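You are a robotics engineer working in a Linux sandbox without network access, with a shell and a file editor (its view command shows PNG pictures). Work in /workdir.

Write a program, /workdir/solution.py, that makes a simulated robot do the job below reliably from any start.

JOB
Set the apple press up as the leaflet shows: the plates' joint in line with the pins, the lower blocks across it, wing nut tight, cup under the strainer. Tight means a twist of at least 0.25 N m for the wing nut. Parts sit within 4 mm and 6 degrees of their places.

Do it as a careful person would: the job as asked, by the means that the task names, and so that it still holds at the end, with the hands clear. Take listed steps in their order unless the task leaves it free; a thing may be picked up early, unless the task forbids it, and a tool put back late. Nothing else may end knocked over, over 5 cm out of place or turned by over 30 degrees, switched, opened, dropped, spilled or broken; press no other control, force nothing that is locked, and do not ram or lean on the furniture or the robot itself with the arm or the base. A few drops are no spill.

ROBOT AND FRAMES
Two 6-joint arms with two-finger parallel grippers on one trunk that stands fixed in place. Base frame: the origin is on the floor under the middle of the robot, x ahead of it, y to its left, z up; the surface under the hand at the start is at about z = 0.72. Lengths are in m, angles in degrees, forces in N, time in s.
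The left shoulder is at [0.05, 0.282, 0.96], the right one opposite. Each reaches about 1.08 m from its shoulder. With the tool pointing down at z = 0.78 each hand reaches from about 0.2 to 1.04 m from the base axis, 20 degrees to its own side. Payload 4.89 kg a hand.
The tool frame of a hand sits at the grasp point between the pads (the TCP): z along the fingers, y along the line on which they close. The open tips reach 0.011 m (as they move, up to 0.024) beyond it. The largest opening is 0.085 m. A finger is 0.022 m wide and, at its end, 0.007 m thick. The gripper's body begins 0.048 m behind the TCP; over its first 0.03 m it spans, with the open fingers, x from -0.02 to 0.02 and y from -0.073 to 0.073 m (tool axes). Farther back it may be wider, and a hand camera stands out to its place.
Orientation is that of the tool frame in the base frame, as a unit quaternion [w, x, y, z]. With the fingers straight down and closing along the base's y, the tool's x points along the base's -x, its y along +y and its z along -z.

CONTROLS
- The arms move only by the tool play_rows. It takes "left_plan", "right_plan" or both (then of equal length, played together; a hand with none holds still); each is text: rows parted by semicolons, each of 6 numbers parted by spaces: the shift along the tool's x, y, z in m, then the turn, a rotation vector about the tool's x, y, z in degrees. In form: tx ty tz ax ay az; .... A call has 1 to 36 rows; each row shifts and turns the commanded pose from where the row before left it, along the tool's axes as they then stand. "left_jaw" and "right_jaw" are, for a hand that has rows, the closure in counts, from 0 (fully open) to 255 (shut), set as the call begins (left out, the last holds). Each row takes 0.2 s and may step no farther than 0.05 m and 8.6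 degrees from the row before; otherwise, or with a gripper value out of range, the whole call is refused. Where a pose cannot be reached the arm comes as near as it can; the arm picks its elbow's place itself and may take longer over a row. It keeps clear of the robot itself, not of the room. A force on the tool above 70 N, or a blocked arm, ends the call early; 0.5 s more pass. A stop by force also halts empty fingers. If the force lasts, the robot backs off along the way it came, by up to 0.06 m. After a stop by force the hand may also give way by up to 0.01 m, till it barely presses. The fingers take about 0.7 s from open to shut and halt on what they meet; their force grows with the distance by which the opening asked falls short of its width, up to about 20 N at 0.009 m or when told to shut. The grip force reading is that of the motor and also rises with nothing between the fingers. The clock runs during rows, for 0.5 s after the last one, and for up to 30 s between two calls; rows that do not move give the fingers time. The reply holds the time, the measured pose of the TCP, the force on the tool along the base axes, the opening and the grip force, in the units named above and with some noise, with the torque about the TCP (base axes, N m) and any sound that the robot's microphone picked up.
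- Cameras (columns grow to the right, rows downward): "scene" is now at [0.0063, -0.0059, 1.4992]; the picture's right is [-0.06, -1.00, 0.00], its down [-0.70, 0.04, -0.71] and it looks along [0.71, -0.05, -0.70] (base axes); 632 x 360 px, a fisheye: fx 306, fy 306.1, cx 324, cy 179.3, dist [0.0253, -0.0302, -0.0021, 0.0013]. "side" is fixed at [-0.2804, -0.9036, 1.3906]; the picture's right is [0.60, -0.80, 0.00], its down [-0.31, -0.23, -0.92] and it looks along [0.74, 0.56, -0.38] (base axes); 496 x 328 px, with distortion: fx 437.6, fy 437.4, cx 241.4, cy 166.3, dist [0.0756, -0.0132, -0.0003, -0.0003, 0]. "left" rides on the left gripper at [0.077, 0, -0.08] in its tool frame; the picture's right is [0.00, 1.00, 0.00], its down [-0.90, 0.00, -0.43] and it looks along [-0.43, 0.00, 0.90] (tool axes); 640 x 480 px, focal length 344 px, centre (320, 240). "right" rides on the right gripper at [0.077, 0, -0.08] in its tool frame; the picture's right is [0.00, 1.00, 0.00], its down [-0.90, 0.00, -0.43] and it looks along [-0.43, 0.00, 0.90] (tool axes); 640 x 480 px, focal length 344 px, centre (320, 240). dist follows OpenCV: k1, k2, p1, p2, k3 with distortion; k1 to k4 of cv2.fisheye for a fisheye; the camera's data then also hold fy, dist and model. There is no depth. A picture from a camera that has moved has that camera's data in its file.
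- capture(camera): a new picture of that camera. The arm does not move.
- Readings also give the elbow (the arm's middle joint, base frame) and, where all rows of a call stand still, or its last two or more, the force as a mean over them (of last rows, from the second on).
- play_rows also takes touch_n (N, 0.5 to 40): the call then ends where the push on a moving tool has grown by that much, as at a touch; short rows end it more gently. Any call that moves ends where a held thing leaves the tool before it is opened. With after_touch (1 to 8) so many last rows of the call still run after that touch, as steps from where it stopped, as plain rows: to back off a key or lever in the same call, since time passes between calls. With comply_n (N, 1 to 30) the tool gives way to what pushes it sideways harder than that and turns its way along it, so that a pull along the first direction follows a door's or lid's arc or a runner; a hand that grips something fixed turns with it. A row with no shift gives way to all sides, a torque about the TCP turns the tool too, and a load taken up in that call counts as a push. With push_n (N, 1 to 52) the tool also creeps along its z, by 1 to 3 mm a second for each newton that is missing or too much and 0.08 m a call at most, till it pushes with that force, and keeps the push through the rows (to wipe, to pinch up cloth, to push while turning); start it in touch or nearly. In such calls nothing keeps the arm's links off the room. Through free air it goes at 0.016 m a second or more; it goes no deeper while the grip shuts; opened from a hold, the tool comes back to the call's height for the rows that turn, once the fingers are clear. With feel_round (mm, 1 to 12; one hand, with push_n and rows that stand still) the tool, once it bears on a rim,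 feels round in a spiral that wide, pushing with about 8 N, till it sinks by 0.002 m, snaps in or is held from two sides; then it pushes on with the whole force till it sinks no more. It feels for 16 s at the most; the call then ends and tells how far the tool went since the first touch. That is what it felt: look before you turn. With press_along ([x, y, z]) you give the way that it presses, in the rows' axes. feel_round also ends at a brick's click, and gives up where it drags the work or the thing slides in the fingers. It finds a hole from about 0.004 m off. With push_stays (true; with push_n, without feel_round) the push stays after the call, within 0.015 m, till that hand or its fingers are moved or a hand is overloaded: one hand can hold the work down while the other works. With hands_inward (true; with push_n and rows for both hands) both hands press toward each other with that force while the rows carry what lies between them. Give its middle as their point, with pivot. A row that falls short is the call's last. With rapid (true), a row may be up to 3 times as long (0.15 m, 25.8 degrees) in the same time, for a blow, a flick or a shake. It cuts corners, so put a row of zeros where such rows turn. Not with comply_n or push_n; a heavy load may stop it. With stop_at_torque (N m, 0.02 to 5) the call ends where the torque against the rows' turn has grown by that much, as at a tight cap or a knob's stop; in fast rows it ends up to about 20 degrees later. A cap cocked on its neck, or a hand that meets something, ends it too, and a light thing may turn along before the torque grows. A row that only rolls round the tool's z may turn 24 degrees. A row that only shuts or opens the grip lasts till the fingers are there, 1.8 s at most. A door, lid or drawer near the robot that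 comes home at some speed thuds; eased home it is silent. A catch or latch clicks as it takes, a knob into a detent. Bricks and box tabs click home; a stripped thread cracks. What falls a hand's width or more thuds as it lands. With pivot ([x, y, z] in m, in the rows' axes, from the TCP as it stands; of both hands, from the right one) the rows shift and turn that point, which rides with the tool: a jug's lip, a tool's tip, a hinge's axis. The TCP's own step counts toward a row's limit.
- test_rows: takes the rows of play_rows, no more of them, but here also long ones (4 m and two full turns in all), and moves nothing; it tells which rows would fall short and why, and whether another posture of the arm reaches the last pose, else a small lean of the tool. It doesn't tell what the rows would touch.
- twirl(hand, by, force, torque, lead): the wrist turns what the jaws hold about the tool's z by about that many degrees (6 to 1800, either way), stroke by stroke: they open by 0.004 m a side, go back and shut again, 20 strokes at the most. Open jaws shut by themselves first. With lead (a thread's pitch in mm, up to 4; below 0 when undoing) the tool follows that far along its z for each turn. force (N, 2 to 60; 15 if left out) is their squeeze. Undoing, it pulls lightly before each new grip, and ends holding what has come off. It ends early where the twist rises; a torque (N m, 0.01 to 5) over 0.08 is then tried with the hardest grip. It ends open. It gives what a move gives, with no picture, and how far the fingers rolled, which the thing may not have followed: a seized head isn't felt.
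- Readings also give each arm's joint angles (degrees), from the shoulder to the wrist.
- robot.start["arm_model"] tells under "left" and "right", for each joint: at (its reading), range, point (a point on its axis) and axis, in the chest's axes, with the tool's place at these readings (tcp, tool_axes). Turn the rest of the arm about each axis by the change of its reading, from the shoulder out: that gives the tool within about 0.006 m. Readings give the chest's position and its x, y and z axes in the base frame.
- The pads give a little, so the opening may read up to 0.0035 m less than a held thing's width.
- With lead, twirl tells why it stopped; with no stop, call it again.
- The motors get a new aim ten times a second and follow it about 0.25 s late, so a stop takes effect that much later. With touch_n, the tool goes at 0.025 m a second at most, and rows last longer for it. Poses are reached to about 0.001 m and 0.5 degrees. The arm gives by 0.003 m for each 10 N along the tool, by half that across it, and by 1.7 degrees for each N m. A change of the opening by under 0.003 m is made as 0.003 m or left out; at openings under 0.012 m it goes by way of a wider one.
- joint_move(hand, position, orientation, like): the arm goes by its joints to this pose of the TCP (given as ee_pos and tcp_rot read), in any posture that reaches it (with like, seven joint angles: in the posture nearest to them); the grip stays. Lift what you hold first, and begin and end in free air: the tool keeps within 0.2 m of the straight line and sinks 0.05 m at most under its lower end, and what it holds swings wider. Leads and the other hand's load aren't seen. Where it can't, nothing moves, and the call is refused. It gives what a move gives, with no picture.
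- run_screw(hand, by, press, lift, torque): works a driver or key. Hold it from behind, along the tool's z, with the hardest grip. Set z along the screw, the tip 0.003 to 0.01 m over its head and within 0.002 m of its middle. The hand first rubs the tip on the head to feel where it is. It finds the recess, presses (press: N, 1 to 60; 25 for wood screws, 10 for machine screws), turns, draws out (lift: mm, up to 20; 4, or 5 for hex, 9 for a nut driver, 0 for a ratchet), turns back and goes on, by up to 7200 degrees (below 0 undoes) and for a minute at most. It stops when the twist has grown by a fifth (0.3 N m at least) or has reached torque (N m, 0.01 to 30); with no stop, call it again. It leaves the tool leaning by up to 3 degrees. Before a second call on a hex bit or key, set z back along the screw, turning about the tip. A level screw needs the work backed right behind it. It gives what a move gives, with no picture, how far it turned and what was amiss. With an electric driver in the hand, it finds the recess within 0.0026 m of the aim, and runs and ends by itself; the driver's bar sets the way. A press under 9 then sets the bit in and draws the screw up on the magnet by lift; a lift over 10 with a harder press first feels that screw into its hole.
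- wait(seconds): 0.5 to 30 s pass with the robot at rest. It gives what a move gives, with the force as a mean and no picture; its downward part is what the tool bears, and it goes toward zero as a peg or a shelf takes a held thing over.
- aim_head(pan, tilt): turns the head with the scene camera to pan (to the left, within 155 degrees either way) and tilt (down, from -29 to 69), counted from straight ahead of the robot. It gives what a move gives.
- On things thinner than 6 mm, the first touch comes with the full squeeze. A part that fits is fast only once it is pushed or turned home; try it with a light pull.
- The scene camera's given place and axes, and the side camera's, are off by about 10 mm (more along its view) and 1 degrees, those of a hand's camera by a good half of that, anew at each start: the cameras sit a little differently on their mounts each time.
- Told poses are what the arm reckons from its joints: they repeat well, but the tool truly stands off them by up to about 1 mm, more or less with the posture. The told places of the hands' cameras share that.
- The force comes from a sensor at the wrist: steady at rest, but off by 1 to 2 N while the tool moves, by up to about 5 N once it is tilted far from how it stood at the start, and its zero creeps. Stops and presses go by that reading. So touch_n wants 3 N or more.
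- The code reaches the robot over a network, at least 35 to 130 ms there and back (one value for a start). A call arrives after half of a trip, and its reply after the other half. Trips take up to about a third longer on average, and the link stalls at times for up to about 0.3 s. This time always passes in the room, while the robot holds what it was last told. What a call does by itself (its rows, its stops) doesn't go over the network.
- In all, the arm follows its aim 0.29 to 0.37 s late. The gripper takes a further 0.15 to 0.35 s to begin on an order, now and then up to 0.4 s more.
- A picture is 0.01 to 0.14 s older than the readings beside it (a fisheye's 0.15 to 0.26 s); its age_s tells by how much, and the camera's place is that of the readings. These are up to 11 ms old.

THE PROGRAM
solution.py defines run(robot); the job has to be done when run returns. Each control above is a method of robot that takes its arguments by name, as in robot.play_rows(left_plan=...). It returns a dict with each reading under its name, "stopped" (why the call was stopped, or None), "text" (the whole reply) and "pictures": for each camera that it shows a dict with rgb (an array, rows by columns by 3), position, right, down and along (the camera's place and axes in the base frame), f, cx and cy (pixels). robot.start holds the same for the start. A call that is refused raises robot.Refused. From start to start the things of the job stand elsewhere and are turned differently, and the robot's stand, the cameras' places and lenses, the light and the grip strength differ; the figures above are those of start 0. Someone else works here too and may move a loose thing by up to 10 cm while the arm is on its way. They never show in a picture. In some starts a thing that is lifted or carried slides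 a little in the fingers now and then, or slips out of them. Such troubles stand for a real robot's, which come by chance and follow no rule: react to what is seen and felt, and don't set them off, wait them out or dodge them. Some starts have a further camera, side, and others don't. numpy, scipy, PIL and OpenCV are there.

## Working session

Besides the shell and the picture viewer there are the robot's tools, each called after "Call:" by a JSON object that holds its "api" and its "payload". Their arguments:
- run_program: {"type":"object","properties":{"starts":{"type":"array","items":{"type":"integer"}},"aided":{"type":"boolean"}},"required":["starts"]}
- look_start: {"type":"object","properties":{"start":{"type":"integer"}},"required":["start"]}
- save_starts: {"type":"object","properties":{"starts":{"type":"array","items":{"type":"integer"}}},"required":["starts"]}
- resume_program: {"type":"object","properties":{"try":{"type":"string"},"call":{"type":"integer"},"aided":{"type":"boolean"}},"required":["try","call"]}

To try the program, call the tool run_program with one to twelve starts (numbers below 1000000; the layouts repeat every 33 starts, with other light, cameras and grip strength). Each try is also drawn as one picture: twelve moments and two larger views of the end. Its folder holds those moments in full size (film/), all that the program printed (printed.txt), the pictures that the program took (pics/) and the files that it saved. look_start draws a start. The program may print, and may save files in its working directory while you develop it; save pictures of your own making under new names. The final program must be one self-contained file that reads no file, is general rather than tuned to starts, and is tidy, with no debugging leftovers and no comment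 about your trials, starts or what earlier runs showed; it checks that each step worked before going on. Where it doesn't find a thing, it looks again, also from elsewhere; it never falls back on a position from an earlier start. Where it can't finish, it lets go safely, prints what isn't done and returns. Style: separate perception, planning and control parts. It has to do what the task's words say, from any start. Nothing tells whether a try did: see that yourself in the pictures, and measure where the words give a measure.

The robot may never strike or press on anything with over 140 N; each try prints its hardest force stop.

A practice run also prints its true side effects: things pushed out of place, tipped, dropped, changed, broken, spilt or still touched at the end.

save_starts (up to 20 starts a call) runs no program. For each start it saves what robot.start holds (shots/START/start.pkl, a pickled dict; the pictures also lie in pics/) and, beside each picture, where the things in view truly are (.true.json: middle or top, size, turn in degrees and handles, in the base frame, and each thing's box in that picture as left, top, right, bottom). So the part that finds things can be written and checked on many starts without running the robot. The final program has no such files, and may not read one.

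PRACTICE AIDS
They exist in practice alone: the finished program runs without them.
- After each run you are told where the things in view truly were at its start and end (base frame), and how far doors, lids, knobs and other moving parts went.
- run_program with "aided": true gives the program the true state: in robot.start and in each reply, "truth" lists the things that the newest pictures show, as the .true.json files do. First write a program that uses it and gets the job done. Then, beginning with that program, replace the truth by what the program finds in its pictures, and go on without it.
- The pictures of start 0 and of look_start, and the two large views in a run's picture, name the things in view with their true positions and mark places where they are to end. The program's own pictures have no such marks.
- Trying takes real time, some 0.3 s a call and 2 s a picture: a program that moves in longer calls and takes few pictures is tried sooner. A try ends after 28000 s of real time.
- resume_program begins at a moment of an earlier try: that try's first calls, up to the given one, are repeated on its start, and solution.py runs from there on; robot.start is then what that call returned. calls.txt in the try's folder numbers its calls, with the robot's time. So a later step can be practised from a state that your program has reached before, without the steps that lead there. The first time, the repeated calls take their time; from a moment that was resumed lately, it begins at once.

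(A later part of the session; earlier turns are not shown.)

```bash
cd /workdir && cat src/c_edges.py src/d_search.py
```

```text
# =============================================================================
# Perception: fitting models to the edges in a picture
# =============================================================================

CAMERA_IN_TOOL = pose((0.077, 0, -0.08), np.array([[0, -0.90229, -0.43113], [1, 0, 0], [0, -0.43113, 0.90229]]))
PAINT_NAMES = list(PAINTS)
PAINT_COLOURS = np.array([PAINTS[name] or (np.nan,) * 3 for name in PAINT_NAMES])
UNKNOWN = PAINT_NAMES.index("unknown")


def mount_pose(values):
    """A camera's offset from its told place, from millimetres and degrees."""
    return pose(np.asarray(values[:3]) / 1000, values[3:6])


@dataclass
class Lens:
    """What has been learnt about a camera."""
    mount: np.ndarray = field(default_factory=lambda: np.eye(4))  # its offset from its told place
    drift: np.ndarray = field(default_factory=lambda: np.eye(4))  # takes its arm's reckoning to that of the other arm
    white: np.ndarray = None  # the table's colour in its pictures


class View:
    """A picture with its camera. gap is the opening of the hand that carries the camera, if one does."""

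    def __init__(self, picture, lens, gap=None):
        self.lens, self.gap = lens, gap
        axes = Rotation.from_matrix(np.c_[picture["right"], picture["down"], picture["along"]]).as_matrix()
        self.given = pose(picture["position"], axes)
        self.focal, self.middle = picture["f"], np.array([picture["cx"], picture["cy"]]) - 0.5
        self.rgb = picture["rgb"]
        if picture.get("model") == "fisheye":
            fisheye = self.matrix
            self.middle = np.array([450.0, 250.0])
            self.rgb = cv2.fisheye.undistortImage(self.rgb, fisheye, np.array(picture["dist"]), Knew=self.matrix,
                                                  new_size=(900, 500))
        self.size = np.array(self.rgb.shape[1::-1])

    @property
    def told(self):
        return self.lens.drift @ self.given

    @property
    def tool(self):
        return self.told @ inverse(CAMERA_IN_TOOL)

    @property
    def camera(self):
        return self.told @ self.lens.mount

    @property
    def matrix(self):
        return np.array([[self.focal, 0, self.middle[0]], [0, self.focal, self.middle[1]], [0, 0, 1.0]])

    @property
    def image(self):
        """The colours as shares of the table's."""
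        white = table_colour(self.rgb) if self.lens.white is None else self.lens.white
        return cv2.GaussianBlur(self.rgb.astype(np.float32), (0, 0), 0.6) / white.astype(np.float32)

    def pixels(self, points):
        """Pixels of points that are given in the camera's frame."""
        return self.focal * points[..., :2] / np.maximum(points[..., 2:], 1e-3) + self.middle

    def rays(self, pixels, camera):
        flat = (pixels - self.middle) / self.focal
        return unit(np.c_[flat, np.ones(len(flat))]) @ camera[:3, :3].T

    def fingers(self):
        return [] if self.gap is None else finger_bodies(self.tool, self.gap)

    def clear(self, bodies):
        """A mask of the picture: 1 away from its border, the fingers and the bodies."""
        columns, rows = self.size // 4
        pixels = np.stack(np.meshgrid(np.arange(columns), np.arange(rows)), -1).reshape(-1, 2) * 4 + 1.5
        depth, _ = cast(self.camera[:3, 3], self.rays(pixels, self.camera), [*self.fingers(), *bodies])
        free = np.isinf(depth).reshape(rows, columns) & self.rgb[:4 * rows:4, :4 * columns:4].any(2)
        free = cv2.erode(free.astype(np.float32), np.ones((3, 3)), borderValue=0)
        return cv2.resize(free, tuple(map(int, self.size)))


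def table_colour(rgb):
    """The commonest light colour of a picture."""
    pixels = rgb[::4, ::4].reshape(-1, 3).astype(float)
    lightness = pixels.min(1)
    return np.median(pixels[lightness >= np.percentile(lightness, 70)], axis=0)


def cast(eye, rays, bodies):
    """Distance and paint of what rays meet first among bodies, each a shape and a pose."""
    depth, paint = np.full(len(rays), np.inf), np.zeros(len(rays), int)
    for shape, at in bodies:
        local_eye, local_rays = carry(inverse(at), eye), rays @ at[:3, :3]
        for solid in shape:
            reach = solid.hit(local_eye, local_rays)
            nearer = reach < depth
            depth[nearer], paint[nearer] = reach[nearer], PAINT_NAMES.index(solid.paint)
    return depth, paint


def sample(image, pixels):
    pixels = pixels.astype(np.float32)
    return cv2.remap(image, pixels[..., 0], pixels[..., 1], cv2.INTER_LINEAR, borderMode=cv2.BORDER_REPLICATE)


class Trace:
    """The visible edge points of one body in one view, and the steps in colour found across them."""

    def __init__(self, view, image, camera, body, bodies, span):
        shape, at = body
        eye = camera[:3, 3]
        edges = [(*edge, k, j) for k, solid in enumerate(shape)
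                 for j, edge in enumerate(solid.edges(carry(inverse(at), eye)))]
        points, tangents = (np.vstack([edge[i] for edge in edges]) for i in (0, 1))
        source = np.vstack([np.tile(edge[2:], (len(edge[0]), 1)) for edge in edges])
        seen = carry(inverse(camera) @ at, points)
        pixels = view.pixels(seen)
        along = view.pixels(carry(inverse(camera) @ at, points + 0.001 * tangents)) - pixels
        rays = carry(at, points) - eye
        reach = np.linalg.norm(rays, axis=1)
        keep = (seen[:, 2] > 0.03) & (pixels > 4).all(1) & (pixels < view.size - 5).all(1)
        keep &= np.linalg.norm(along, axis=1) * reach > 0.0002 * view.focal
        keep[keep] = cast(eye, unit(rays[keep]), bodies)[0] > reach[keep] - 0.0008
        along = unit(along[keep])
        normals = np.c_[-along[:, 1], along[:, 0]]
        ahead, behind = (cast(eye, view.rays(pixels[keep] + s * normals, camera), bodies)[1] for s in (0.8, -0.8))
        clear = (ahead != UNKNOWN) & (behind != UNKNOWN)
        keep[keep] = clear
        self.view, self.points, self.source, self.pixels = view, points[keep], source[keep], pixels[keep]
        self.normals = normals[clear]
        self.contrast = (PAINT_COLOURS[ahead] - PAINT_COLOURS[behind])[clear]
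        self.outline = (ahead != behind)[clear]
        self.offsets = np.arange(-span - 1, span + 1.01, 0.5)
        self.steps = self.strengths = np.zeros((len(self.points), 1))
        if len(self.points):
            self.search(image, along[clear])

    def search(self, image, along):
        """Notes place and strength of every step in colour of the expected kind across each point."""
        grid = self.pixels[:, None] + self.offsets[None, :, None] * self.normals[:, None]
        profile = sum(sample(image, grid + s * along[:, None]) for s in (-1.2, 0, 1.2)) / 3
        slope = profile[:, 2:] - profile[:, :-2]
        known = np.nan_to_num(np.linalg.norm(self.contrast, axis=1)) > 0.2
        signed = np.einsum("nsc,nc->ns", slope, unit(np.nan_to_num(self.contrast)))
        response = np.where(known[:, None], signed, np.linalg.norm(slope, axis=2))
        left, mid, right = response[:, :-2], response[:, 1:-1], response[:, 2:]
        peak = (mid > left) & (mid >= right) & (mid > 0.015)
        self.steps = self.offsets[2:-2] + 0.25 * (left - right) / np.minimum(left - 2 * mid + right, -1e-9) * peak
        strength = np.where(peak, mid, 0)
        self.strengths = strength ** 2 / (strength ** 2 + 0.07 ** 2) * np.where(self.outline, 1, 0.5)[:, None]

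    def moved(self, body_in_camera):
        """How far each point has moved across its edge, in pixels."""
        return ((self.view.pixels(carry(body_in_camera, self.points)) - self.pixels) * self.normals).sum(1)

    def matches(self, moved, width):
        """The likeliest step for each point, and its weight."""
        likely = self.strengths * np.exp(-0.5 * ((self.steps - moved[:, None]) / width) ** 2)
        best = likely.argmax(1)[:, None]
        return np.take_along_axis(self.steps, best, 1)[:, 0], np.take_along_axis(likely, best, 1)[:, 0]


@dataclass
class Fit:
    values: np.ndarray
    support: float  # how much of the visible outline lies on edges of the picture, 0 to 1
    points: int  # how many outline points were visible
    traces: list


def fit_edges(views, stage, start, spread, spans, context=()):
    """Finds the values for which stage(values, view), a camera pose and bodies, agrees best with the views.

    spread tells how far each value may lie from start; spans are the search widths in pixels, round by round.
    """
    start, spread = np.array(start, float), np.array(spread, float)
    values, images = start.copy(), [view.image for view in views]

    def motions(trial):
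        staged = [stage(trial, view) for view in views]
        placed = [inverse(camera) @ at for camera, bodies in staged for _, at in bodies]
        return [trace.moved(at) for trace, at in zip(traces, placed)]

    def matched(moved, width):
        pairs = [trace.matches(part, width) for trace, part in zip(traces, moved)]
        return (np.concatenate(column) for column in zip(*pairs))

    for span in spans:
        traces = []
        for view, image in zip(views, images):
            camera, bodies = stage(values, view)
            others = [body for body in view.fingers() if not any(body[0] is shape for shape, _ in bodies)]
            traces += [Trace(view, image, camera, body, [*bodies, *context, *others], span) for body in bodies]
        cuts = np.cumsum([len(trace.points) for trace in traces])[:-1]
        slopes = np.array([np.concatenate(motions(values + 0.01 * step)) / 0.01 for step in np.diag(spread)]).T
        change = np.zeros(len(values))
        for width in np.geomspace(span / 2, max(span / 5, 0.7), 8):
            targets, weights = matched(np.split(slopes @ change, cuts), width)
            weighted = slopes.T * weights / max(1.5, width ** 2)
            change = np.linalg.solve(weighted @ slopes + np.eye(len(values)),
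                                     weighted @ targets - (values - start) / spread)
        values = values + change * spread
    _, weights = matched(motions(values), 1.2)
    outline = np.concatenate([trace.outline for trace in traces])
    return Fit(values, float(weights[outline].sum() / max(outline.sum(), 1)), int(outline.sum()), traces)


# =============================================================================
# Perception: searching pictures for things
# =============================================================================


def band(values, low, high, soft):
    return np.clip(np.minimum(values - low, high - values) / soft + 0.5, 0, 1)


def cue(paint, image):
    """How well the colours of an image agree with a paint, from 0 to 1."""
    red, green, blue = (image[..., k] + 0.01 for k in range(3))
    warm, yellow, light = (red - green) / (red + green), (green - blue) / (green + blue), (red + green + blue) / 3
    if paint == "red":
        return band(warm, 0.25, 2, 0.08)
    if paint == "brass":
        return band(yellow, 0.32, 2, 0.1) * band(warm, -0.05, 0.27, 0.06)
    if paint == "iron":
        return band(light, -1, 0.3, 0.1) * band(warm, -0.12, 0.1, 0.06)
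    if paint == "green":
        return band(warm, -1, -0.022, 0.03)
    if paint == "mesh":
        return band(light, 0.2, 0.8, 0.15) * band(warm, -0.06, 0.06, 0.04) * band(yellow, -0.15, 0.08, 0.05)
    if paint == "print":
        return band(np.minimum(green, blue), -1, 0.68, 0.35)
    wood = band(warm, 0.055, 0.26, 0.04) * band(yellow, 0.07, 0.38, 0.06)
    return wood * (band(light, -1, 0.46, 0.15) if paint == "walnut" else band(light, 0.24, 2, 0.15))


def oriented_edges(image, soft):
    """Two maps of the edges in an image: the cosine and sine of twice their direction, times their strength."""
    across, along = (cv2.Sobel(image, cv2.CV_32F, *way, scale=0.125).reshape(*image.shape[:2], -1)
                     for way in ((1, 0), (0, 1)))
    xx, yy, xy = (across ** 2).mean(2), (along ** 2).mean(2), (across * along).mean(2)
    return (xx - yy) / (xx + yy + soft ** 2), 2 * xy / (xx + yy + soft ** 2)


class Area:
    """A level grid in a frame: x runs along its columns, y along its rows."""

    def __init__(self, frame, low, high, cell):
        self.cell, self.frame = cell, frame @ pose((*low, 0))
        self.size = tuple(int(n) + 1 for n in np.round(np.subtract(high, low) / cell))

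    @classmethod
    def around(cls, frame, reach, cell):
        return cls(frame, (-reach, -reach), (reach, reach), cell)

    def points(self):
        columns, rows = np.meshgrid(*map(np.arange, self.size))
        return carry(self.frame, self.cell * np.c_[columns.ravel(), rows.ravel(), np.zeros(rows.size)])


def top_of(bodies, points):
    """Height and paint of bodies as seen from straight above some points; the height is NaN beside them."""
    eye = points.mean(0) + (0, 0, 100)
    rays = unit(points - eye)
    depth, paint = cast(eye, rays, bodies)
    return np.where(np.isfinite(depth), eye[2] + np.minimum(depth, 200) * rays[:, 2], np.nan), paint


class Pattern:
    """What a thing looks like from above: weighted marks for its paints and edges, on level layers."""

    def __init__(self, bodies, paints, reach, cell, layer, edge_share=0.5, surround=0.8):
        self.cell, self.layers = cell, []
        area = Area.around(np.eye(4), reach, cell)
        height, paint = (values.reshape(area.size) for values in top_of(bodies, area.points()))
        points = area.points()[:, :2].reshape(*area.size, 2)
        nearest = height[tuple(distance_transform_edt(np.isnan(height), return_indices=True)[1])]
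        for name in paints:
            shown = (paint == PAINT_NAMES.index(name)).astype(np.float32)
            weights = shown - surround * cv2.GaussianBlur(shown, (0, 0), 4)
            weights *= (1 - edge_share) / len(paints) / weights[weights > 0].sum()
            self.add(name, points, weights, nearest, layer)
        if edge_share:
            relief = np.nan_to_num(height).astype(np.float32)
            cosine, sine = oriented_edges(np.minimum(relief, 0.004) + 0.1 * relief, 0.0005)
            weights = cosine + 1j * sine
            self.add("edge", points, weights * edge_share / np.abs(weights).sum(), cv2.dilate(relief, np.ones((3, 3))), layer)

    def add(self, name, points, weights, heights, layer):
        used = np.abs(weights) > 0.03 * np.abs(weights).max()
        levels = np.round(heights / layer)
        for level in np.unique(levels[used]):
            here = used & (levels == level)
            if np.abs(weights[here]).sum() > 0.02 * np.abs(weights).sum():
                self.layers.append((name, round(float(heights[here].mean()) / 0.003) * 0.003, points[here], weights[here]))

    def kernel(self, points, weights, yaw):
        half = int(np.ceil(np.linalg.norm(points, axis=1).max() / self.cell))
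        cells = np.round(points @ turn((0, 0, yaw))[:2, :2].T / self.cell).astype(int) + half
        kernel = np.zeros((2 * half + 1,) * 2, np.float32)
        np.add.at(kernel, (cells[:, 1], cells[:, 0]), weights)
        return kernel


class Mosaic:
    """Views laid together on level planes, without their fingers and the hiding bodies."""

    def __init__(self, views, area, hiding=()):
        self.area, self.planes, self.cues = area, {}, {}
        self.views = [(view, np.dstack([view.image, view.clear(hiding)])) for view in views]

    def plane(self, height):
        """The colours at a height over the area, and where any view shows them."""
        if height not in self.planes:
            area, total = self.area, 0
            grid = np.array([[area.cell, 0, 0], [0, area.cell, 0], [0, 0, height], [0, 0, 1]])
            xs, ys = (np.arange(n, dtype=np.float32) for n in area.size)
            for view, layers in self.views:
                warp = view.matrix @ (inverse(view.camera) @ area.frame)[:3] @ grid
                laid = cv2.warpPerspective(layers, warp, area.size, flags=cv2.INTER_LINEAR | cv2.WARP_INVERSE_MAP)
                ahead = np.add.outer(warp[2, 1] * ys, warp[2, 0] * xs) > -warp[2, 2]
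                x, y, z = map(float, carry(inverse(area.frame), view.camera[:3, 3]))
                squared = np.add.outer((area.cell * ys - y) ** 2, (area.cell * xs - x) ** 2) + (height - z) ** 2
                weight = cv2.blur(laid[..., 3], (7, 7)) * laid[..., 3] ** 2 * ahead / squared ** 4
                laid[..., 3] = 1
                total = total + laid * weight[..., None]
            self.planes[height] = total[..., :3] / np.maximum(total[..., 3:], 1e-12), total[..., 3] > 1e-6
        return self.planes[height]

    def cue(self, name, height):
        if (name, height) not in self.cues:
            image, seen = self.plane(height)
            inner = cv2.erode(seen.astype(np.float32), np.ones((3, 3)))
            maps = oriented_edges(image, 0.025) if name == "edge" else [cue(name, image)]
            self.cues[name, height] = [one * inner for one in maps]
        return self.cues[name, height]

    def sweep(self, pattern, yaws, count, spacing):
        """The best few places for a pattern, as scores and poses on the area."""
        scores = np.zeros((len(yaws), *self.area.size[::-1]), np.float32)
        for score, yaw in zip(scores, yaws):
            for name, height, points, weights in pattern.layers:
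                turned = weights * np.exp(2j * np.radians(yaw)) if name == "edge" else weights
                for values, part in zip(self.cue(name, height), (turned.real, turned.imag)):
                    score += cv2.filter2D(values, -1, pattern.kernel(points, part, yaw), borderType=cv2.BORDER_CONSTANT)
        best, found = scores.max(0), []
        for _ in range(count):
            _, score, _, (column, row) = cv2.minMaxLoc(best)
            yaw = yaws[scores[:, row, column].argmax()]
            found.append((score, self.area.frame @ upright(self.area.cell * column, self.area.cell * row, 0, yaw)))
            cv2.circle(best, (column, row), int(spacing / self.area.cell), -1, -1)
        return found
```

```bash
cd /workdir && cat src/e_scene.py
```

```text
# =============================================================================
# Perception: what is where
# =============================================================================

TABLE_HEIGHT = 0.72
WORK_LOW, WORK_HIGH = np.array([-0.57, -0.35]), np.array([0.67, 0.42])  # the table top, in the press's frame
PRESS_SCORE, LEAFLET_SCORE = 0.38, 0.36  # the least scores at which they count as found
RESTS = {  # how each thing can rest on a level surface, and the turn after which it looks the same; the usual way first
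    **{kind: [(np.eye(4), PERIODS.get(kind, 0))] for kind in COUNTS},
    "pin": [(pose((0, 0, 0.004)), 0), (pose((-0.035, 0, 0.003), (0, 85, 0)), 360)],
}
SLIDES = [(0, 0, 0), (0, -5, 0), (4, 0, 0), (-4, 0, 0), (0, 0, 5), (0, 0, -5), (0, 0, 14), (0, 0, -14)]  # mm, mm, degrees
LEANS = [(0, 0, 0), (5, 12, 0), (5, -12, 0), (5, 0, 12), (5, 0, -12)]  # mm up, degrees, degrees
LEDGES = [(0.011, 0.24), (0.145, 0.08), (0.159, 0.08), (0.1645, 0.09), (0.181, 0.06),
          (0.203, 0.06), (0.221, 0.04)]  # the heights at which a thing may lie on the press, and how far from the screw


def nudged(at, values, centre):
    """A pose, shifted by millimetres and turned about a point by degrees."""
    return pose(centre + np.asarray(values[:3]) / 1000, values[3:6]) @ pose(-centre) @ at


@cache
def pattern_of(kind, rest=0):
    if kind == "press":
        return Pattern([(PRESS, np.eye(4))], ["red", "stave"], 0.26, 0.006, 0.03, edge_share=0)
    if kind == "leaflet":
        return Pattern(leaflet_bodies(np.eye(4)), ["print"], 0.27, 0.008, 0.015, edge_share=0, surround=1.05)
    return Pattern([(SHAPES[kind], RESTS[kind][rest][0])], [SHAPES[kind][0].paint], 0.09, 0.002, 0.008)


def find_press(views, near=None):
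    """The score and rough pose of the press: anywhere before the robot, or near a pose."""
    if near is None:
        area, yaws = Area(upright(z=TABLE_HEIGHT), (0, -1.1), (1.4, 1.1), 0.006), np.arange(0, 360, 10)
    else:
        area, yaws = Area.around(near, 0.3, 0.006), np.arange(-10, 11, 2)
    return Mosaic(views, area).sweep(pattern_of("press"), yaws, 1, 0.1)[0]


def find_leaflet(views, press):
    """The score and pose of the leaflet, which stands behind the press."""
    mosaic = Mosaic(views, Area(press, (-0.7, -0.1), (0.8, 0.6), 0.008), [(PRESS, press)])
    return mosaic.sweep(pattern_of("leaflet"), np.arange(-40, 41, 3), 1, 0.1)[0]


def best_shift(view, bodies, context, shifts):
    """Of some shifts of bodies along the camera's axes, the one that lays their outlines best on the picture's edges."""
    image, camera = view.image, view.camera
    traces = [Trace(view, image, camera, body, [*bodies, *context], 1) for body in bodies]
    points = np.vstack([carry(inverse(camera) @ at, trace.points) for trace, (_, at) in zip(traces, bodies)])
    angles = 2 * np.radians(bearing(np.vstack([trace.normals for trace in traces])))
    edges = cv2.GaussianBlur(np.dstack(oriented_edges(image, 0.02)), (0, 0), 1.3)
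    scores = [(sample(edges, view.pixels(points + some[:, None])) * np.c_[np.cos(angles), np.sin(angles)]).sum((1, 2))
              for some in np.array_split(shifts, len(shifts) // 4000 + 1)]
    return shifts[np.concatenate(scores).argmax()]


def pads_of(view):
    return [(PAD, at) for at in finger_poses(view.tool, view.gap)]


def calibrate_by_pads(view):
    """Finds the place of a hand's camera on its mount from its own finger pads."""
    toward = unit(carry(inverse(CAMERA_IN_TOOL), (0, 0, 0)))
    steps = lattice(np.arange(-0.013, 0.0131, 0.0007), np.arange(-0.013, 0.0131, 0.0007), np.arange(-0.027, 0.027, 0.0015))
    view.lens.mount = np.eye(4)
    shift = best_shift(view, pads_of(view), view.fingers(), steps @ np.array([(1, 0, 0), (0, 1, 0), toward]))
    fit = fit_edges([view], lambda values, view: (view.told @ mount_pose(values), pads_of(view)),
                    [*(-1000 * shift), 0, 0, 0], [2, 2, 2, 0.4, 0.4, 0.4], [5, 3, 2])
    view.lens.mount = mount_pose(fit.values)
    return fit


def calibrate_by_press(views, press):
    """Fits the mount of a hand's camera together with the press. Returns the pose of the press and the fit."""
    lens = views[0].lens

    def placed(values):
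        return nudged(press, [*values[6:9], 0, 0, values[9]], press[:3, 3])

    def stage(values, view):
        return view.told @ mount_pose(values), [(PRESS, placed(values)), *pads_of(view)]

    start = [*(1000 * lens.mount[:3, 3]), *turn_of(lens.mount), 0, 0, 0, 0]
    fit = fit_edges(views, stage, start, [1.5, 1.5, 1.5, 0.6, 0.6, 0.6, 8, 8, 3, 3], [14, 8, 4, 2.5])
    lens.mount = mount_pose(fit.values)
    return placed(fit.values), fit


def colour_match(view, body, context):
    """How well a body's colours agree with a view, and how large a share of the body the view shows."""
    shape, at = body
    corners = view.pixels(carry(inverse(view.camera) @ at, corners_of(shape)))
    low, high = corners.min(0), corners.max(0)
    pixels = lattice(*np.linspace(low, high, 28).T)
    eye, rays = view.camera[:3, 3], view.rays(pixels, view.camera)
    depth, paint = cast(eye, rays, [body])
    shown = (depth < cast(eye, rays, [*context, *view.fingers()])[0]) & ((pixels > 0) & (pixels < view.size - 1)).all(1)
    main = shown & (paint == PAINT_NAMES.index(shape[0].paint))
    if main.sum() < 4:
        return 0.0, 0.0
    share = main.sum() / (paint == PAINT_NAMES.index(shape[0].paint)).sum()
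    return float(cue(shape[0].paint, sample(view.image, pixels[main][None])).mean()), float(share)


@dataclass
class Sighting:
    at: np.ndarray
    support: float
    colour: float

    @property
    def score(self):
        return self.support * self.colour ** 0.5


def views_of(views, body, context, count=3, share=0.4):
    """The nearest few views that show a good part of a body."""
    middle = carry(body[1], middle_of(body[0]))
    ahead = [view for view in views if unit(carry(inverse(view.camera), middle))[2] > 0.6]
    ahead.sort(key=lambda view: length(view.camera[:3, 3] - middle))
    return list(itertools.islice((view for view in ahead if colour_match(view, body, context)[1] > share), count))


def sight(views, kind, at, context, spread, spans, frame=np.eye(4), centre=None):
    """Fits a thing near a pose. spread is in millimetres and degrees, along the axes of a frame."""
    shape, local = SHAPES[kind], inverse(frame) @ at
    centre = carry(local, middle_of(shape) if centre is None else centre)
    fit = fit_edges(views, lambda values, view: (view.camera, [(shape, frame @ nudged(local, values, centre))]),
                    np.zeros(6), spread, spans, context)
    at = frame @ nudged(local, fit.values, centre)
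    colour = max(colour_match(view, (shape, at), context)[0] for view in views)
    return Sighting(at, fit.support if fit.points >= 12 else 0.0, colour)


def sight_held(view, kind, held, contact, context):
    """Fits a part in the fingers, between which it may have slid or swung."""
    at, across = view.tool @ held, view.tool[:3, 1]
    ahead = unit(np.cross(across, at[:3, 2]))
    frame = pose(rotation=np.c_[ahead, across, np.cross(ahead, across)])
    swivel = 3 if kind == "plate" else 0.4
    firm = sight([view], kind, at, context, (0.7, 0.25, 1, 0.3, 0.6, swivel), [7, 4, 2.5], frame, contact)
    starts = [frame @ nudged(inverse(frame) @ at, (x, 0, z, 0, swing, 0), carry(inverse(frame) @ at, contact))
              for x, z, swing in SLIDES]
    slid = max((sight([view], kind, start, context, (4, 0.3, 4, 0.5, 6, swivel), [16, 9, 5, 2.5], frame, contact)
                for start in starts), key=lambda seen: seen.support)
    return slid if slid.support > firm.support + (0.03 if kind in ("plate", "block") else 0.12) else firm


def sight_resting(views, kind, at, context, may_lean=False):
    """Fits a part that rests near a pose."""
    shifts = lattice(*[np.arange(-0.009, 0.0091, 0.001)] * 2, [0])
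    axes = views[0].camera[:3, :3]
    shift = axes @ best_shift(views[0], [(SHAPES[kind], at)], [*context, *views[0].fingers()], shifts @ axes)
    level = max((sight(views, kind, start, context, (6, 6, 0.4, 0.2, 0.2, 8), [9, 5, 2.5])
                 for start in [at, shifted(at, *shift)][:1 + (length(shift) > 0.002)]), key=lambda seen: seen.support)
    if not may_lean:
        return level
    centre = carry(level.at, middle_of(SHAPES[kind]))
    leaning = max((sight(views, kind, nudged(level.at, (0, 0, *lean, 0), centre), context, (4, 4, 5, 8, 8, 6), [14, 8, 4, 2.5])
                   for lean in LEANS), key=lambda seen: seen.support)
    return leaning if leaning.support > level.support + 0.22 else level


def sight_threaded(views, kind, at, context):
    """Fits a part that a hole or the screw keeps upright and in line: all that can be amiss is its height."""
    return max((sight(views, kind, shifted(at, z=rise), context, (0.8, 0.8, 4, 0.3, 0.3, 6), [9, 5, 2.5])
                for rise in (0, 0.006, 0.012, 0.02)), key=lambda seen: seen.score)


def overlap(a, b):
    """Whether two bodies take up the same room."""
    def inner_points(shape, at):
        return carry(at, 0.7 * corners_of(shape[:1]) + 0.3 * middle_of(shape[:1]))
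    return min(distance_to(a, inner_points(*b)).min(), distance_to(b, inner_points(*a)).min()) < -0.0005


@dataclass(eq=False)
class Part:
    kind: str
    at: np.ndarray = None  # None while its place is not known, or a hand holds it
    last: np.ndarray = None  # the point at which it was last known to be
    seat: object = None
    fallen: bool = False  # it has left a hand, and may lie on anything
    searches: int = 0  # how often it has been looked for in vain

    @property
    def body(self):
        return SHAPES[self.kind], self.at

    def distance(self, at):
        """How far a pose is from where the part was last known to be."""
        return 9.0 if self.last is None else length(self.last - at[:3, 3])

    def lose(self, place=None):
        """Forgets the pose of the part; with a place, it has fallen from there."""
        self.last, self.fallen = (self.at[:3, 3], self.fallen) if place is None else (place, True)
        self.at, self.seat, self.searches = None, None, 0


class Scene:
    """What is known of the press, the leaflet and the parts."""

    GOOD, SURE = 0.33, 0.45  # the least scores for a part on the bare table, and anywhere else

    def __init__(self, press):
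        self.press, self.leaflet = press, None
        self.parts = [Part(kind) for kind, count in COUNTS.items() for _ in range(count)]

    @property
    def floor(self):
        return self.press[2, 3]

    def fixtures(self):
        return [(PRESS, self.press), *([] if self.leaflet is None else leaflet_bodies(self.leaflet)[:1])]

    def bodies(self, but=None):
        return self.fixtures() + [part.body for part in self.parts if part.at is not None and part is not but]

    def loose(self, kind=None):
        return [part for part in self.parts if part.at is not None and part.seat is None and kind in (None, part.kind)]

    def missing(self, kind=None):
        return [part for part in self.parts if part.at is None and kind in (None, part.kind)]

    def in_view(self, views, point, reach):
        """The loose parts near a point that some views ought to show."""
        return [part for part in self.loose() if length(part.at[:2, 3] - point[:2]) < reach
                and views_of(views, part.body, self.bodies(part), share=0.55)]

    def table_around(self, point, reach):
        return Area.around(upright(*point[:2], self.floor), reach, 0.002)

    def seeds(self, mosaic, kind):
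        """The poses at which a mosaic may show a kind of part."""
        return [at @ rest for index, (rest, period) in enumerate(RESTS[kind])
                for score, at in mosaic.sweep(pattern_of(kind, index), np.arange(0, max(period, 1), 12),
                                              len(self.missing(kind)) + 3, 0.02) if score > 0.15]

    def detect(self, views, area, doubted=()):
        """Searches an area of the table for the missing parts, and for some whose places are in doubt."""
        hints = [(part.kind, part.at) for part in doubted]
        for part in doubted:
            part.lose()
        mosaic = Mosaic(views, area, self.fixtures())
        for kind in filter(self.missing, COUNTS):
            self.adopt(kind, views, self.seeds(mosaic, kind), [at for name, at in hints if name == kind])

    def detect_fallen(self, views, kind, likely):
        """Searches the press for a fallen part, and tries some likely poses."""
        seeds = list(likely)
        for height, reach in LEDGES:
            above = [solid for solid in PRESS if solid.high > height + 0.03]
            area = Area.around(shifted(self.press, z=height), reach, 0.002)
            seeds += self.seeds(Mosaic(views, area, [(above, self.press), *self.fixtures()[1:]]), kind)
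        self.adopt(kind, views, [at for at in seeds if abs(self.air_under(kind, at)) < 0.012])

    def air_under(self, kind, at):
        """How far a part at a pose is from touching anything; below 0 if it reaches into something."""
        points = carry(at, outline_of(SHAPES[kind]))
        return min(points[:, 2].min() - self.floor, *(distance_to(body, points).min() for body in self.bodies()))

    def taken(self, kind, at):
        return any(overlap((SHAPES[kind], at), part.body) for part in self.parts
                   if part.at is not None and {kind, part.kind} != {"pin", "holder"})

    def believable(self, kind, seen):
        if self.taken(kind, seen.at):
            return False
        if any(length(seen.at[2] - shifted(rest, z=self.floor)[2]) < 0.02 and seen.at[2, 3] < self.floor + 0.007
               for rest, _ in RESTS[kind]):
            return seen.score > self.GOOD
        return seen.score > self.SURE and abs(self.air_under(kind, seen.at)) < 0.0045

    def adopt(self, kind, views, seeds, hints=()):
        """Takes the seeds that fit best for the missing parts of a kind. Hints are earlier poses: glare cannot refute them."""
        def fitted(at, may_lean):
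            showing = [] if self.taken(kind, at) else views_of(views, (SHAPES[kind], at), context)
            return sight_resting(showing, kind, at, context, may_lean) if showing else Sighting(at, 0.0, 0.0)

        context = self.bodies()
        sightings = [fitted(at, False) for at in [*hints, *seeds]]
        for seen, at in zip(sightings, hints):
            if apart(seen.at, at) < 0.004:
                seen.colour = max(seen.colour, 0.8)
        if any(part.fallen for part in self.missing(kind)):
            sightings += [fitted(seen.at, True) for seen in sorted(sightings, key=lambda seen: -seen.score)[:5]]
        for seen in sorted(sightings, key=lambda seen: -seen.score):
            if self.missing(kind) and self.believable(kind, seen):
                min(self.missing(kind), key=lambda part: part.distance(seen.at)).at = seen.at
```

```bash
cd /workdir && cat src/f_reach.py
```

```text
# =============================================================================
# Planning: reach and clearance
# =============================================================================

POINTING_DOWN = np.diag([-1.0, 1.0, -1.0])
ROOM_LOW, ROOM_HIGH = np.array([-0.76, -2.0]), np.array([2.0, 0.53])  # where the arms may be, in the press's frame
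TRUNK = [box("unknown", (-0.15, 0.17), (-0.52, 0.52), (0, 0.99), 0)], np.eye(4)


def tool_pose(place, yaw=0.0, pitch=0.0):
    """A tool pointing down with its camera behind it as seen along yaw, tipped forward by pitch."""
    return pose(place, turn((0, 0, yaw)) @ turn((0, -pitch, 0)) @ POINTING_DOWN)


def tip_pose(tip, yaw, pitch, gap):
    """The tool pose that brings the middle between the finger tips to a point."""
    return tool_pose(tip, yaw, pitch) @ pose((0, 0, -tip_reach(gap)))


def yaw_and_tilt(tool):
    """A tool's turn about the vertical, and the rotation vector of what remains."""
    rotation = tool[:3, :3] @ POINTING_DOWN
    _, _, z, w = Rotation.from_matrix(rotation).as_quat()
    yaw = wrapped(2 * np.degrees(np.arctan2(z, w)))
    return yaw, turn_of(turn((0, 0, -yaw)) @ rotation)


def gripper_cloud(gap, cramped=False):
    """Points on the gripper in the tool's frame; the fourth column is the room that each needs, less if cramped."""
    side, tip, knuckle = gap / 2, tip_reach(gap), 0.0634 + gap / 8

    def bar(half_width, a, b, count, room):
        stations = np.linspace(a, b, count)
        return [(x, s * y, z, room) for x in np.linspace(-half_width, half_width, 3) for y, z in stations for s in (1, -1)]

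    pads = lattice(np.linspace(-0.011, 0.011, 5), (side, side + 0.007, -side, -side - 0.007),
                   tip - np.array([0, 0.008, 0.02, 0.0375]), [0.001])
    cloud = np.vstack([
        pads,
        bar(0.009, (side + 0.0135, tip - 0.0065), (side + 0.0135, tip - 0.042), 4, 0.0015),
        bar(0.0135, (side + 0.02, tip - 0.042), (side + 0.032, tip - 0.048), 2, 0.003),
        bar(0.017, (side + 0.036, tip - 0.056), (knuckle, -0.075), 4, 0.005),
        bar(0.017, (knuckle - 0.002, -0.09), (0.045, -0.1), 3, 0.005),
        bar(0.0195, (side + 0.002, tip - 0.046), (0.004, -0.05), 4, 0.003),
        [(*(r * heading(a)), z, 0.008) for r, z in ((0.0375, -0.095), (0.0375, -0.12), (0.04, -0.15), (0.042, -0.18))
         for a in range(0, 360, 30)],
        lattice((-0.057, -0.04), (-0.017, 0, 0.017), (-0.125, -0.105, -0.085), [0.006]),
        lattice((0.05, 0.066, 0.082, 0.099), (-0.02, 0, 0.02), (-0.119, -0.1, -0.08), [0.006])])
    if cramped:
        cloud[:, 3] = np.minimum(cloud[:, 3], 0.002)
    return cloud


def load_cloud(shape, held):
    """Points on a held thing, in the tool's frame."""
    points = carry(held, outline_of(shape))
    return np.c_[points, np.full(len(points), 0.001)]


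def spread_out(tools, cloud):
    """A cloud at each of several tool poses."""
    points = np.einsum("nij,mj->nmi", tools[:, :3, :3], cloud[:, :3]) + tools[:, None, :3, 3]
    return np.concatenate([points, np.broadcast_to(cloud[:, 3:], (len(tools), len(cloud), 1))], axis=2)


class Kinematics:
    """One arm in its elbow-up posture."""

    UPPER, FORE = 0.425, 0.392

    def __init__(self, model, chest):
        points, axes, tcp = np.array(model["point"]), np.array(model["axis"]), np.array(model["tcp"])
        self.base = np.array(chest) + points[0]
        self.sense = float(np.sign(axes[0, 2]))
        self.offset = float((points[5] - points[0]) @ axes[1])
        self.wrist = float((points[5] - tcp) @ axes[5]) * self.sense
        self.hand = float((tcp - points[5]) @ np.array(model["tool_axes"])[:, 2])

    def swing(self, tools):
        wrist = tools[:, :2, 3] - self.hand * tools[:, :2, 2] - self.base[:2]
        return bearing(wrist) - np.degrees(np.arcsin(np.clip(self.offset / np.linalg.norm(wrist, axis=1), -1, 1)))

    def solve(self, tools):
        """For tool poses: the strain of each (infinite if out of reach), the wrist's roll, and balls along the arm."""
        wrist = tools[:, :3, 3] - self.hand * tools[:, :3, 2] - self.base
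        swing, flat = self.swing(tools), np.zeros(len(tools))
        ahead, left = np.c_[heading(swing), flat], np.c_[heading(swing + 90), flat]
        link = unit(np.cross(tools[:, :3, 2], left))
        knuckle = wrist - self.wrist * link
        out, rise = (knuckle * ahead).sum(1), knuckle[:, 2]
        cosine = np.clip((out ** 2 + rise ** 2 - self.UPPER ** 2 - self.FORE ** 2) / (2 * self.UPPER * self.FORE), -1, 1)
        bend = np.degrees(np.arccos(cosine))
        lift = np.arctan2(out, rise) - np.arctan2(self.FORE * np.sqrt(1 - cosine ** 2), self.UPPER + self.FORE * cosine)
        roll = np.degrees(np.arctan2((tools[:, :3, 1] * link).sum(1), -(tools[:, :3, 0] * link).sum(1)))
        sideways = np.abs((tools[:, :3, 2] * left).sum(1))
        reached = (bend > 14) & (bend < 146) & (np.abs(roll) < 168) & (sideways < 0.85) & (out > 0.08) & (lift > -1.0)
        strain = (np.maximum(36 - bend, 0) / 14) ** 2 + (np.maximum(bend - 130, 0) / 12) ** 2 + 0.6 * (roll / 130) ** 2
        elbow = self.UPPER * (np.sin(lift)[:, None] * ahead + np.outer(np.cos(lift), (0, 0, 1)))
        forearm_end = knuckle - 0.95 * self.offset * left
        chain = [elbow + share * (forearm_end - elbow) for share in np.linspace(0, 1, 10)]
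        chain += [(forearm_end + knuckle) / 2, knuckle, (knuckle + wrist) / 2, wrist, wrist + 0.04 * tools[:, :3, 2]]
        chain += [share * elbow + self.offset * left for share in (0.6, 0.8, 1.0)]
        balls = np.stack(chain, 1) + self.base
        return np.where(reached, strain, np.inf), roll, np.concatenate([balls, np.full((*balls.shape[:2], 1), 0.066)], 2)


def home_pose(kinematics, press):
    """Where an arm waits: drawn in, high, and turned aside from the press as far as the walls allow."""
    angles = bearing(press[:2, 3]) - kinematics.sense * np.array([40, 30, 20, 10, 0])
    homes = np.array([tool_pose((*(kinematics.base[:2] + 0.35 * heading(angle)), TABLE_HEIGHT + 0.39),
                                angle - 22 * kinematics.sense) for angle in angles])
    clear = Obstacles(press, []).clearance(kinematics.solve(homes)[2] + (0, 0, 0, 0.04)) > 0
    return homes[clear.argmax() if clear.any() else -1]


def parked_body(kinematics, home):
    """The room that a waiting arm takes up."""
    balls = kinematics.solve(home[None])[2][0, :, :3]
    return [Round("unknown", 0.11, z - 0.11, z + 0.11, at=(x, y), spacing=0)
            for x, y, z in [*balls[:-3:3], *balls[-3:], home[:3, 3] + (0, 0, 0.08)]], np.eye(4)


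class Obstacles:
    """The table, the walls and some bodies."""

    FAR = 0.012

    def __init__(self, press, bodies):
        self.press, self.floor, self.bodies = press, press[2, 3], bodies
        self.boxes = [carry(at, corners_of(shape)) for shape, at in bodies]
        self.boxes = [(corners.min(0), corners.max(0)) for corners in self.boxes]

    def clearance(self, clouds):
        """The least room left around each of several clouds, up to FAR."""
        points, room = clouds[..., :3].reshape(-1, 3), clouds[..., 3].ravel()
        level = carry(inverse(self.press), points)
        walls = np.minimum(level[:, :2] - ROOM_LOW, ROOM_HIGH - level[:, :2]).min(1)
        gaps = np.minimum(walls, level[:, 2] + np.where(room <= 0.001, 0.0002, 0)) - room
        gaps[(room <= 0.0015) & (gaps > 0)] = self.FAR
        for body, (low, high) in zip(self.bodies, self.boxes):
            near = np.flatnonzero(np.maximum(low - points, points - high).max(1) < room + self.FAR)
            if len(near):
                gaps[near] = np.minimum(gaps[near], distance_to(body, points[near]) - room[near])
        return np.minimum(gaps.reshape(len(clouds), -1).min(1), self.FAR)

    @cached_property
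    def relief(self):
        """A map of the heights that a travelling hand has to stay over."""
        area = Area(self.press, (-0.9, -0.6), (0.9, 0.7), 0.005)
        points = area.points()
        heights = np.full(len(points), self.floor)
        for body, (low, high) in zip(self.bodies, self.boxes):
            near = np.flatnonzero(np.maximum(low - points, points - high)[:, :2].max(1) < 0.005)
            if len(near):
                heights[near] = np.fmax(heights[near], top_of([body], points[near])[0])
        heights = heights.reshape(area.size[::-1]).astype(np.float32)
        return area, [cv2.dilate(heights, cv2.getStructuringElement(cv2.MORPH_ELLIPSE, (n, n))) for n in (9, 27)]

    def shortfall(self, clouds, least):
        """How far each cloud has to rise to pass over everything, and over the least height."""
        area, (fine, coarse) = self.relief
        cells = np.round(carry(inverse(area.frame), clouds[..., :3])[..., :2] / area.cell).astype(int)
        columns, rows = np.clip(cells, 0, np.array(area.size) - 1).transpose(2, 0, 1)
        room = clouds[..., 3]
        ground = np.where(room > 0.03, coarse[rows, columns], fine[rows, columns])
        return (np.maximum(ground + 0.012, self.floor + least) + room - clouds[..., 2]).max(1)


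def sweep_between(kinematics, start, end, bow):
    """Poses from start to end on an arc round the shoulder, bowed inward, with the wrist within its range."""
    ends = np.array([start, end])
    offsets = ends[:, :2, 3] - kinematics.base[:2]
    swings, (yaws, tilts) = kinematics.swing(ends), zip(*map(yaw_and_tilt, ends))
    values = np.c_[np.linalg.norm(offsets, axis=1), bearing(offsets), ends[:, 2, 3],
                   swings + wrapped(np.array(yaws) - swings), np.array(tilts)]
    change = np.abs(values[1] - values[0])
    count = int(max((length(end[:3, 3] - start[:3, 3]) + 2 * bow) / 0.02, length(change[3:]) / 6)) + 2
    poses = []
    for share in np.linspace(0, 1, count):
        out, angle, z, yaw, *tilt = values[0] + share * (values[1] - values[0])
        place = kinematics.base[:2] + (out - bow * np.sin(np.pi * share) ** 0.7) * heading(angle)
        poses.append(pose((*place, z), turn((0, 0, yaw)) @ turn(tilt) @ POINTING_DOWN))
    return np.array(poses)


def plan_travel(kinematics, obstacles, start, end, cloud, least, stay_low=False):
    """Poses from start to end over the obstacles and at least so high over the table, or None."""
    best, least_cost = None, np.inf
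    for bow in (0, 0.06, 0.14, 0.24):
        tools = sweep_between(kinematics, start, end, bow)
        steps = np.linalg.norm(np.diff(tools[:, :2, 3], axis=0), axis=1)
        run = np.r_[0, np.cumsum(steps)]
        if stay_low:
            tools[1:-1, 2, 3] = min(start[2, 3], end[2, 3])
        for _ in range(3):
            clouds = np.concatenate([spread_out(tools, cloud), kinematics.solve(tools)[2]], axis=1)
            needed = tools[:, 2, 3] + np.maximum(obstacles.shortfall(clouds, least), 0)
            needed = (needed - 2.0 * np.abs(run[:, None] - run)).max(1)
            tools[:, 2, 3] = np.minimum(np.maximum.accumulate(needed), np.maximum.accumulate(needed[::-1])[::-1])
        strain, roll, balls = kinematics.solve(tools)
        cost = run[-1] + 2 * tools[:, 2, 3].max() + 0.02 * strain.max()
        if cost < least_cost and np.abs(np.diff(roll)).max() < 40:
            if obstacles.clearance(np.concatenate([spread_out(tools, cloud), balls], axis=1)).min() > 0:
                best, least_cost = tools, cost
                if tools[:, 2, 3].max() <= max(tools[0, 2, 3], tools[-1, 2, 3]):
                    break
    return None if best is None else [best[0], best[0], *best[1:-1:1 if stay_low else 2], best[-1], best[-1], end]
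```

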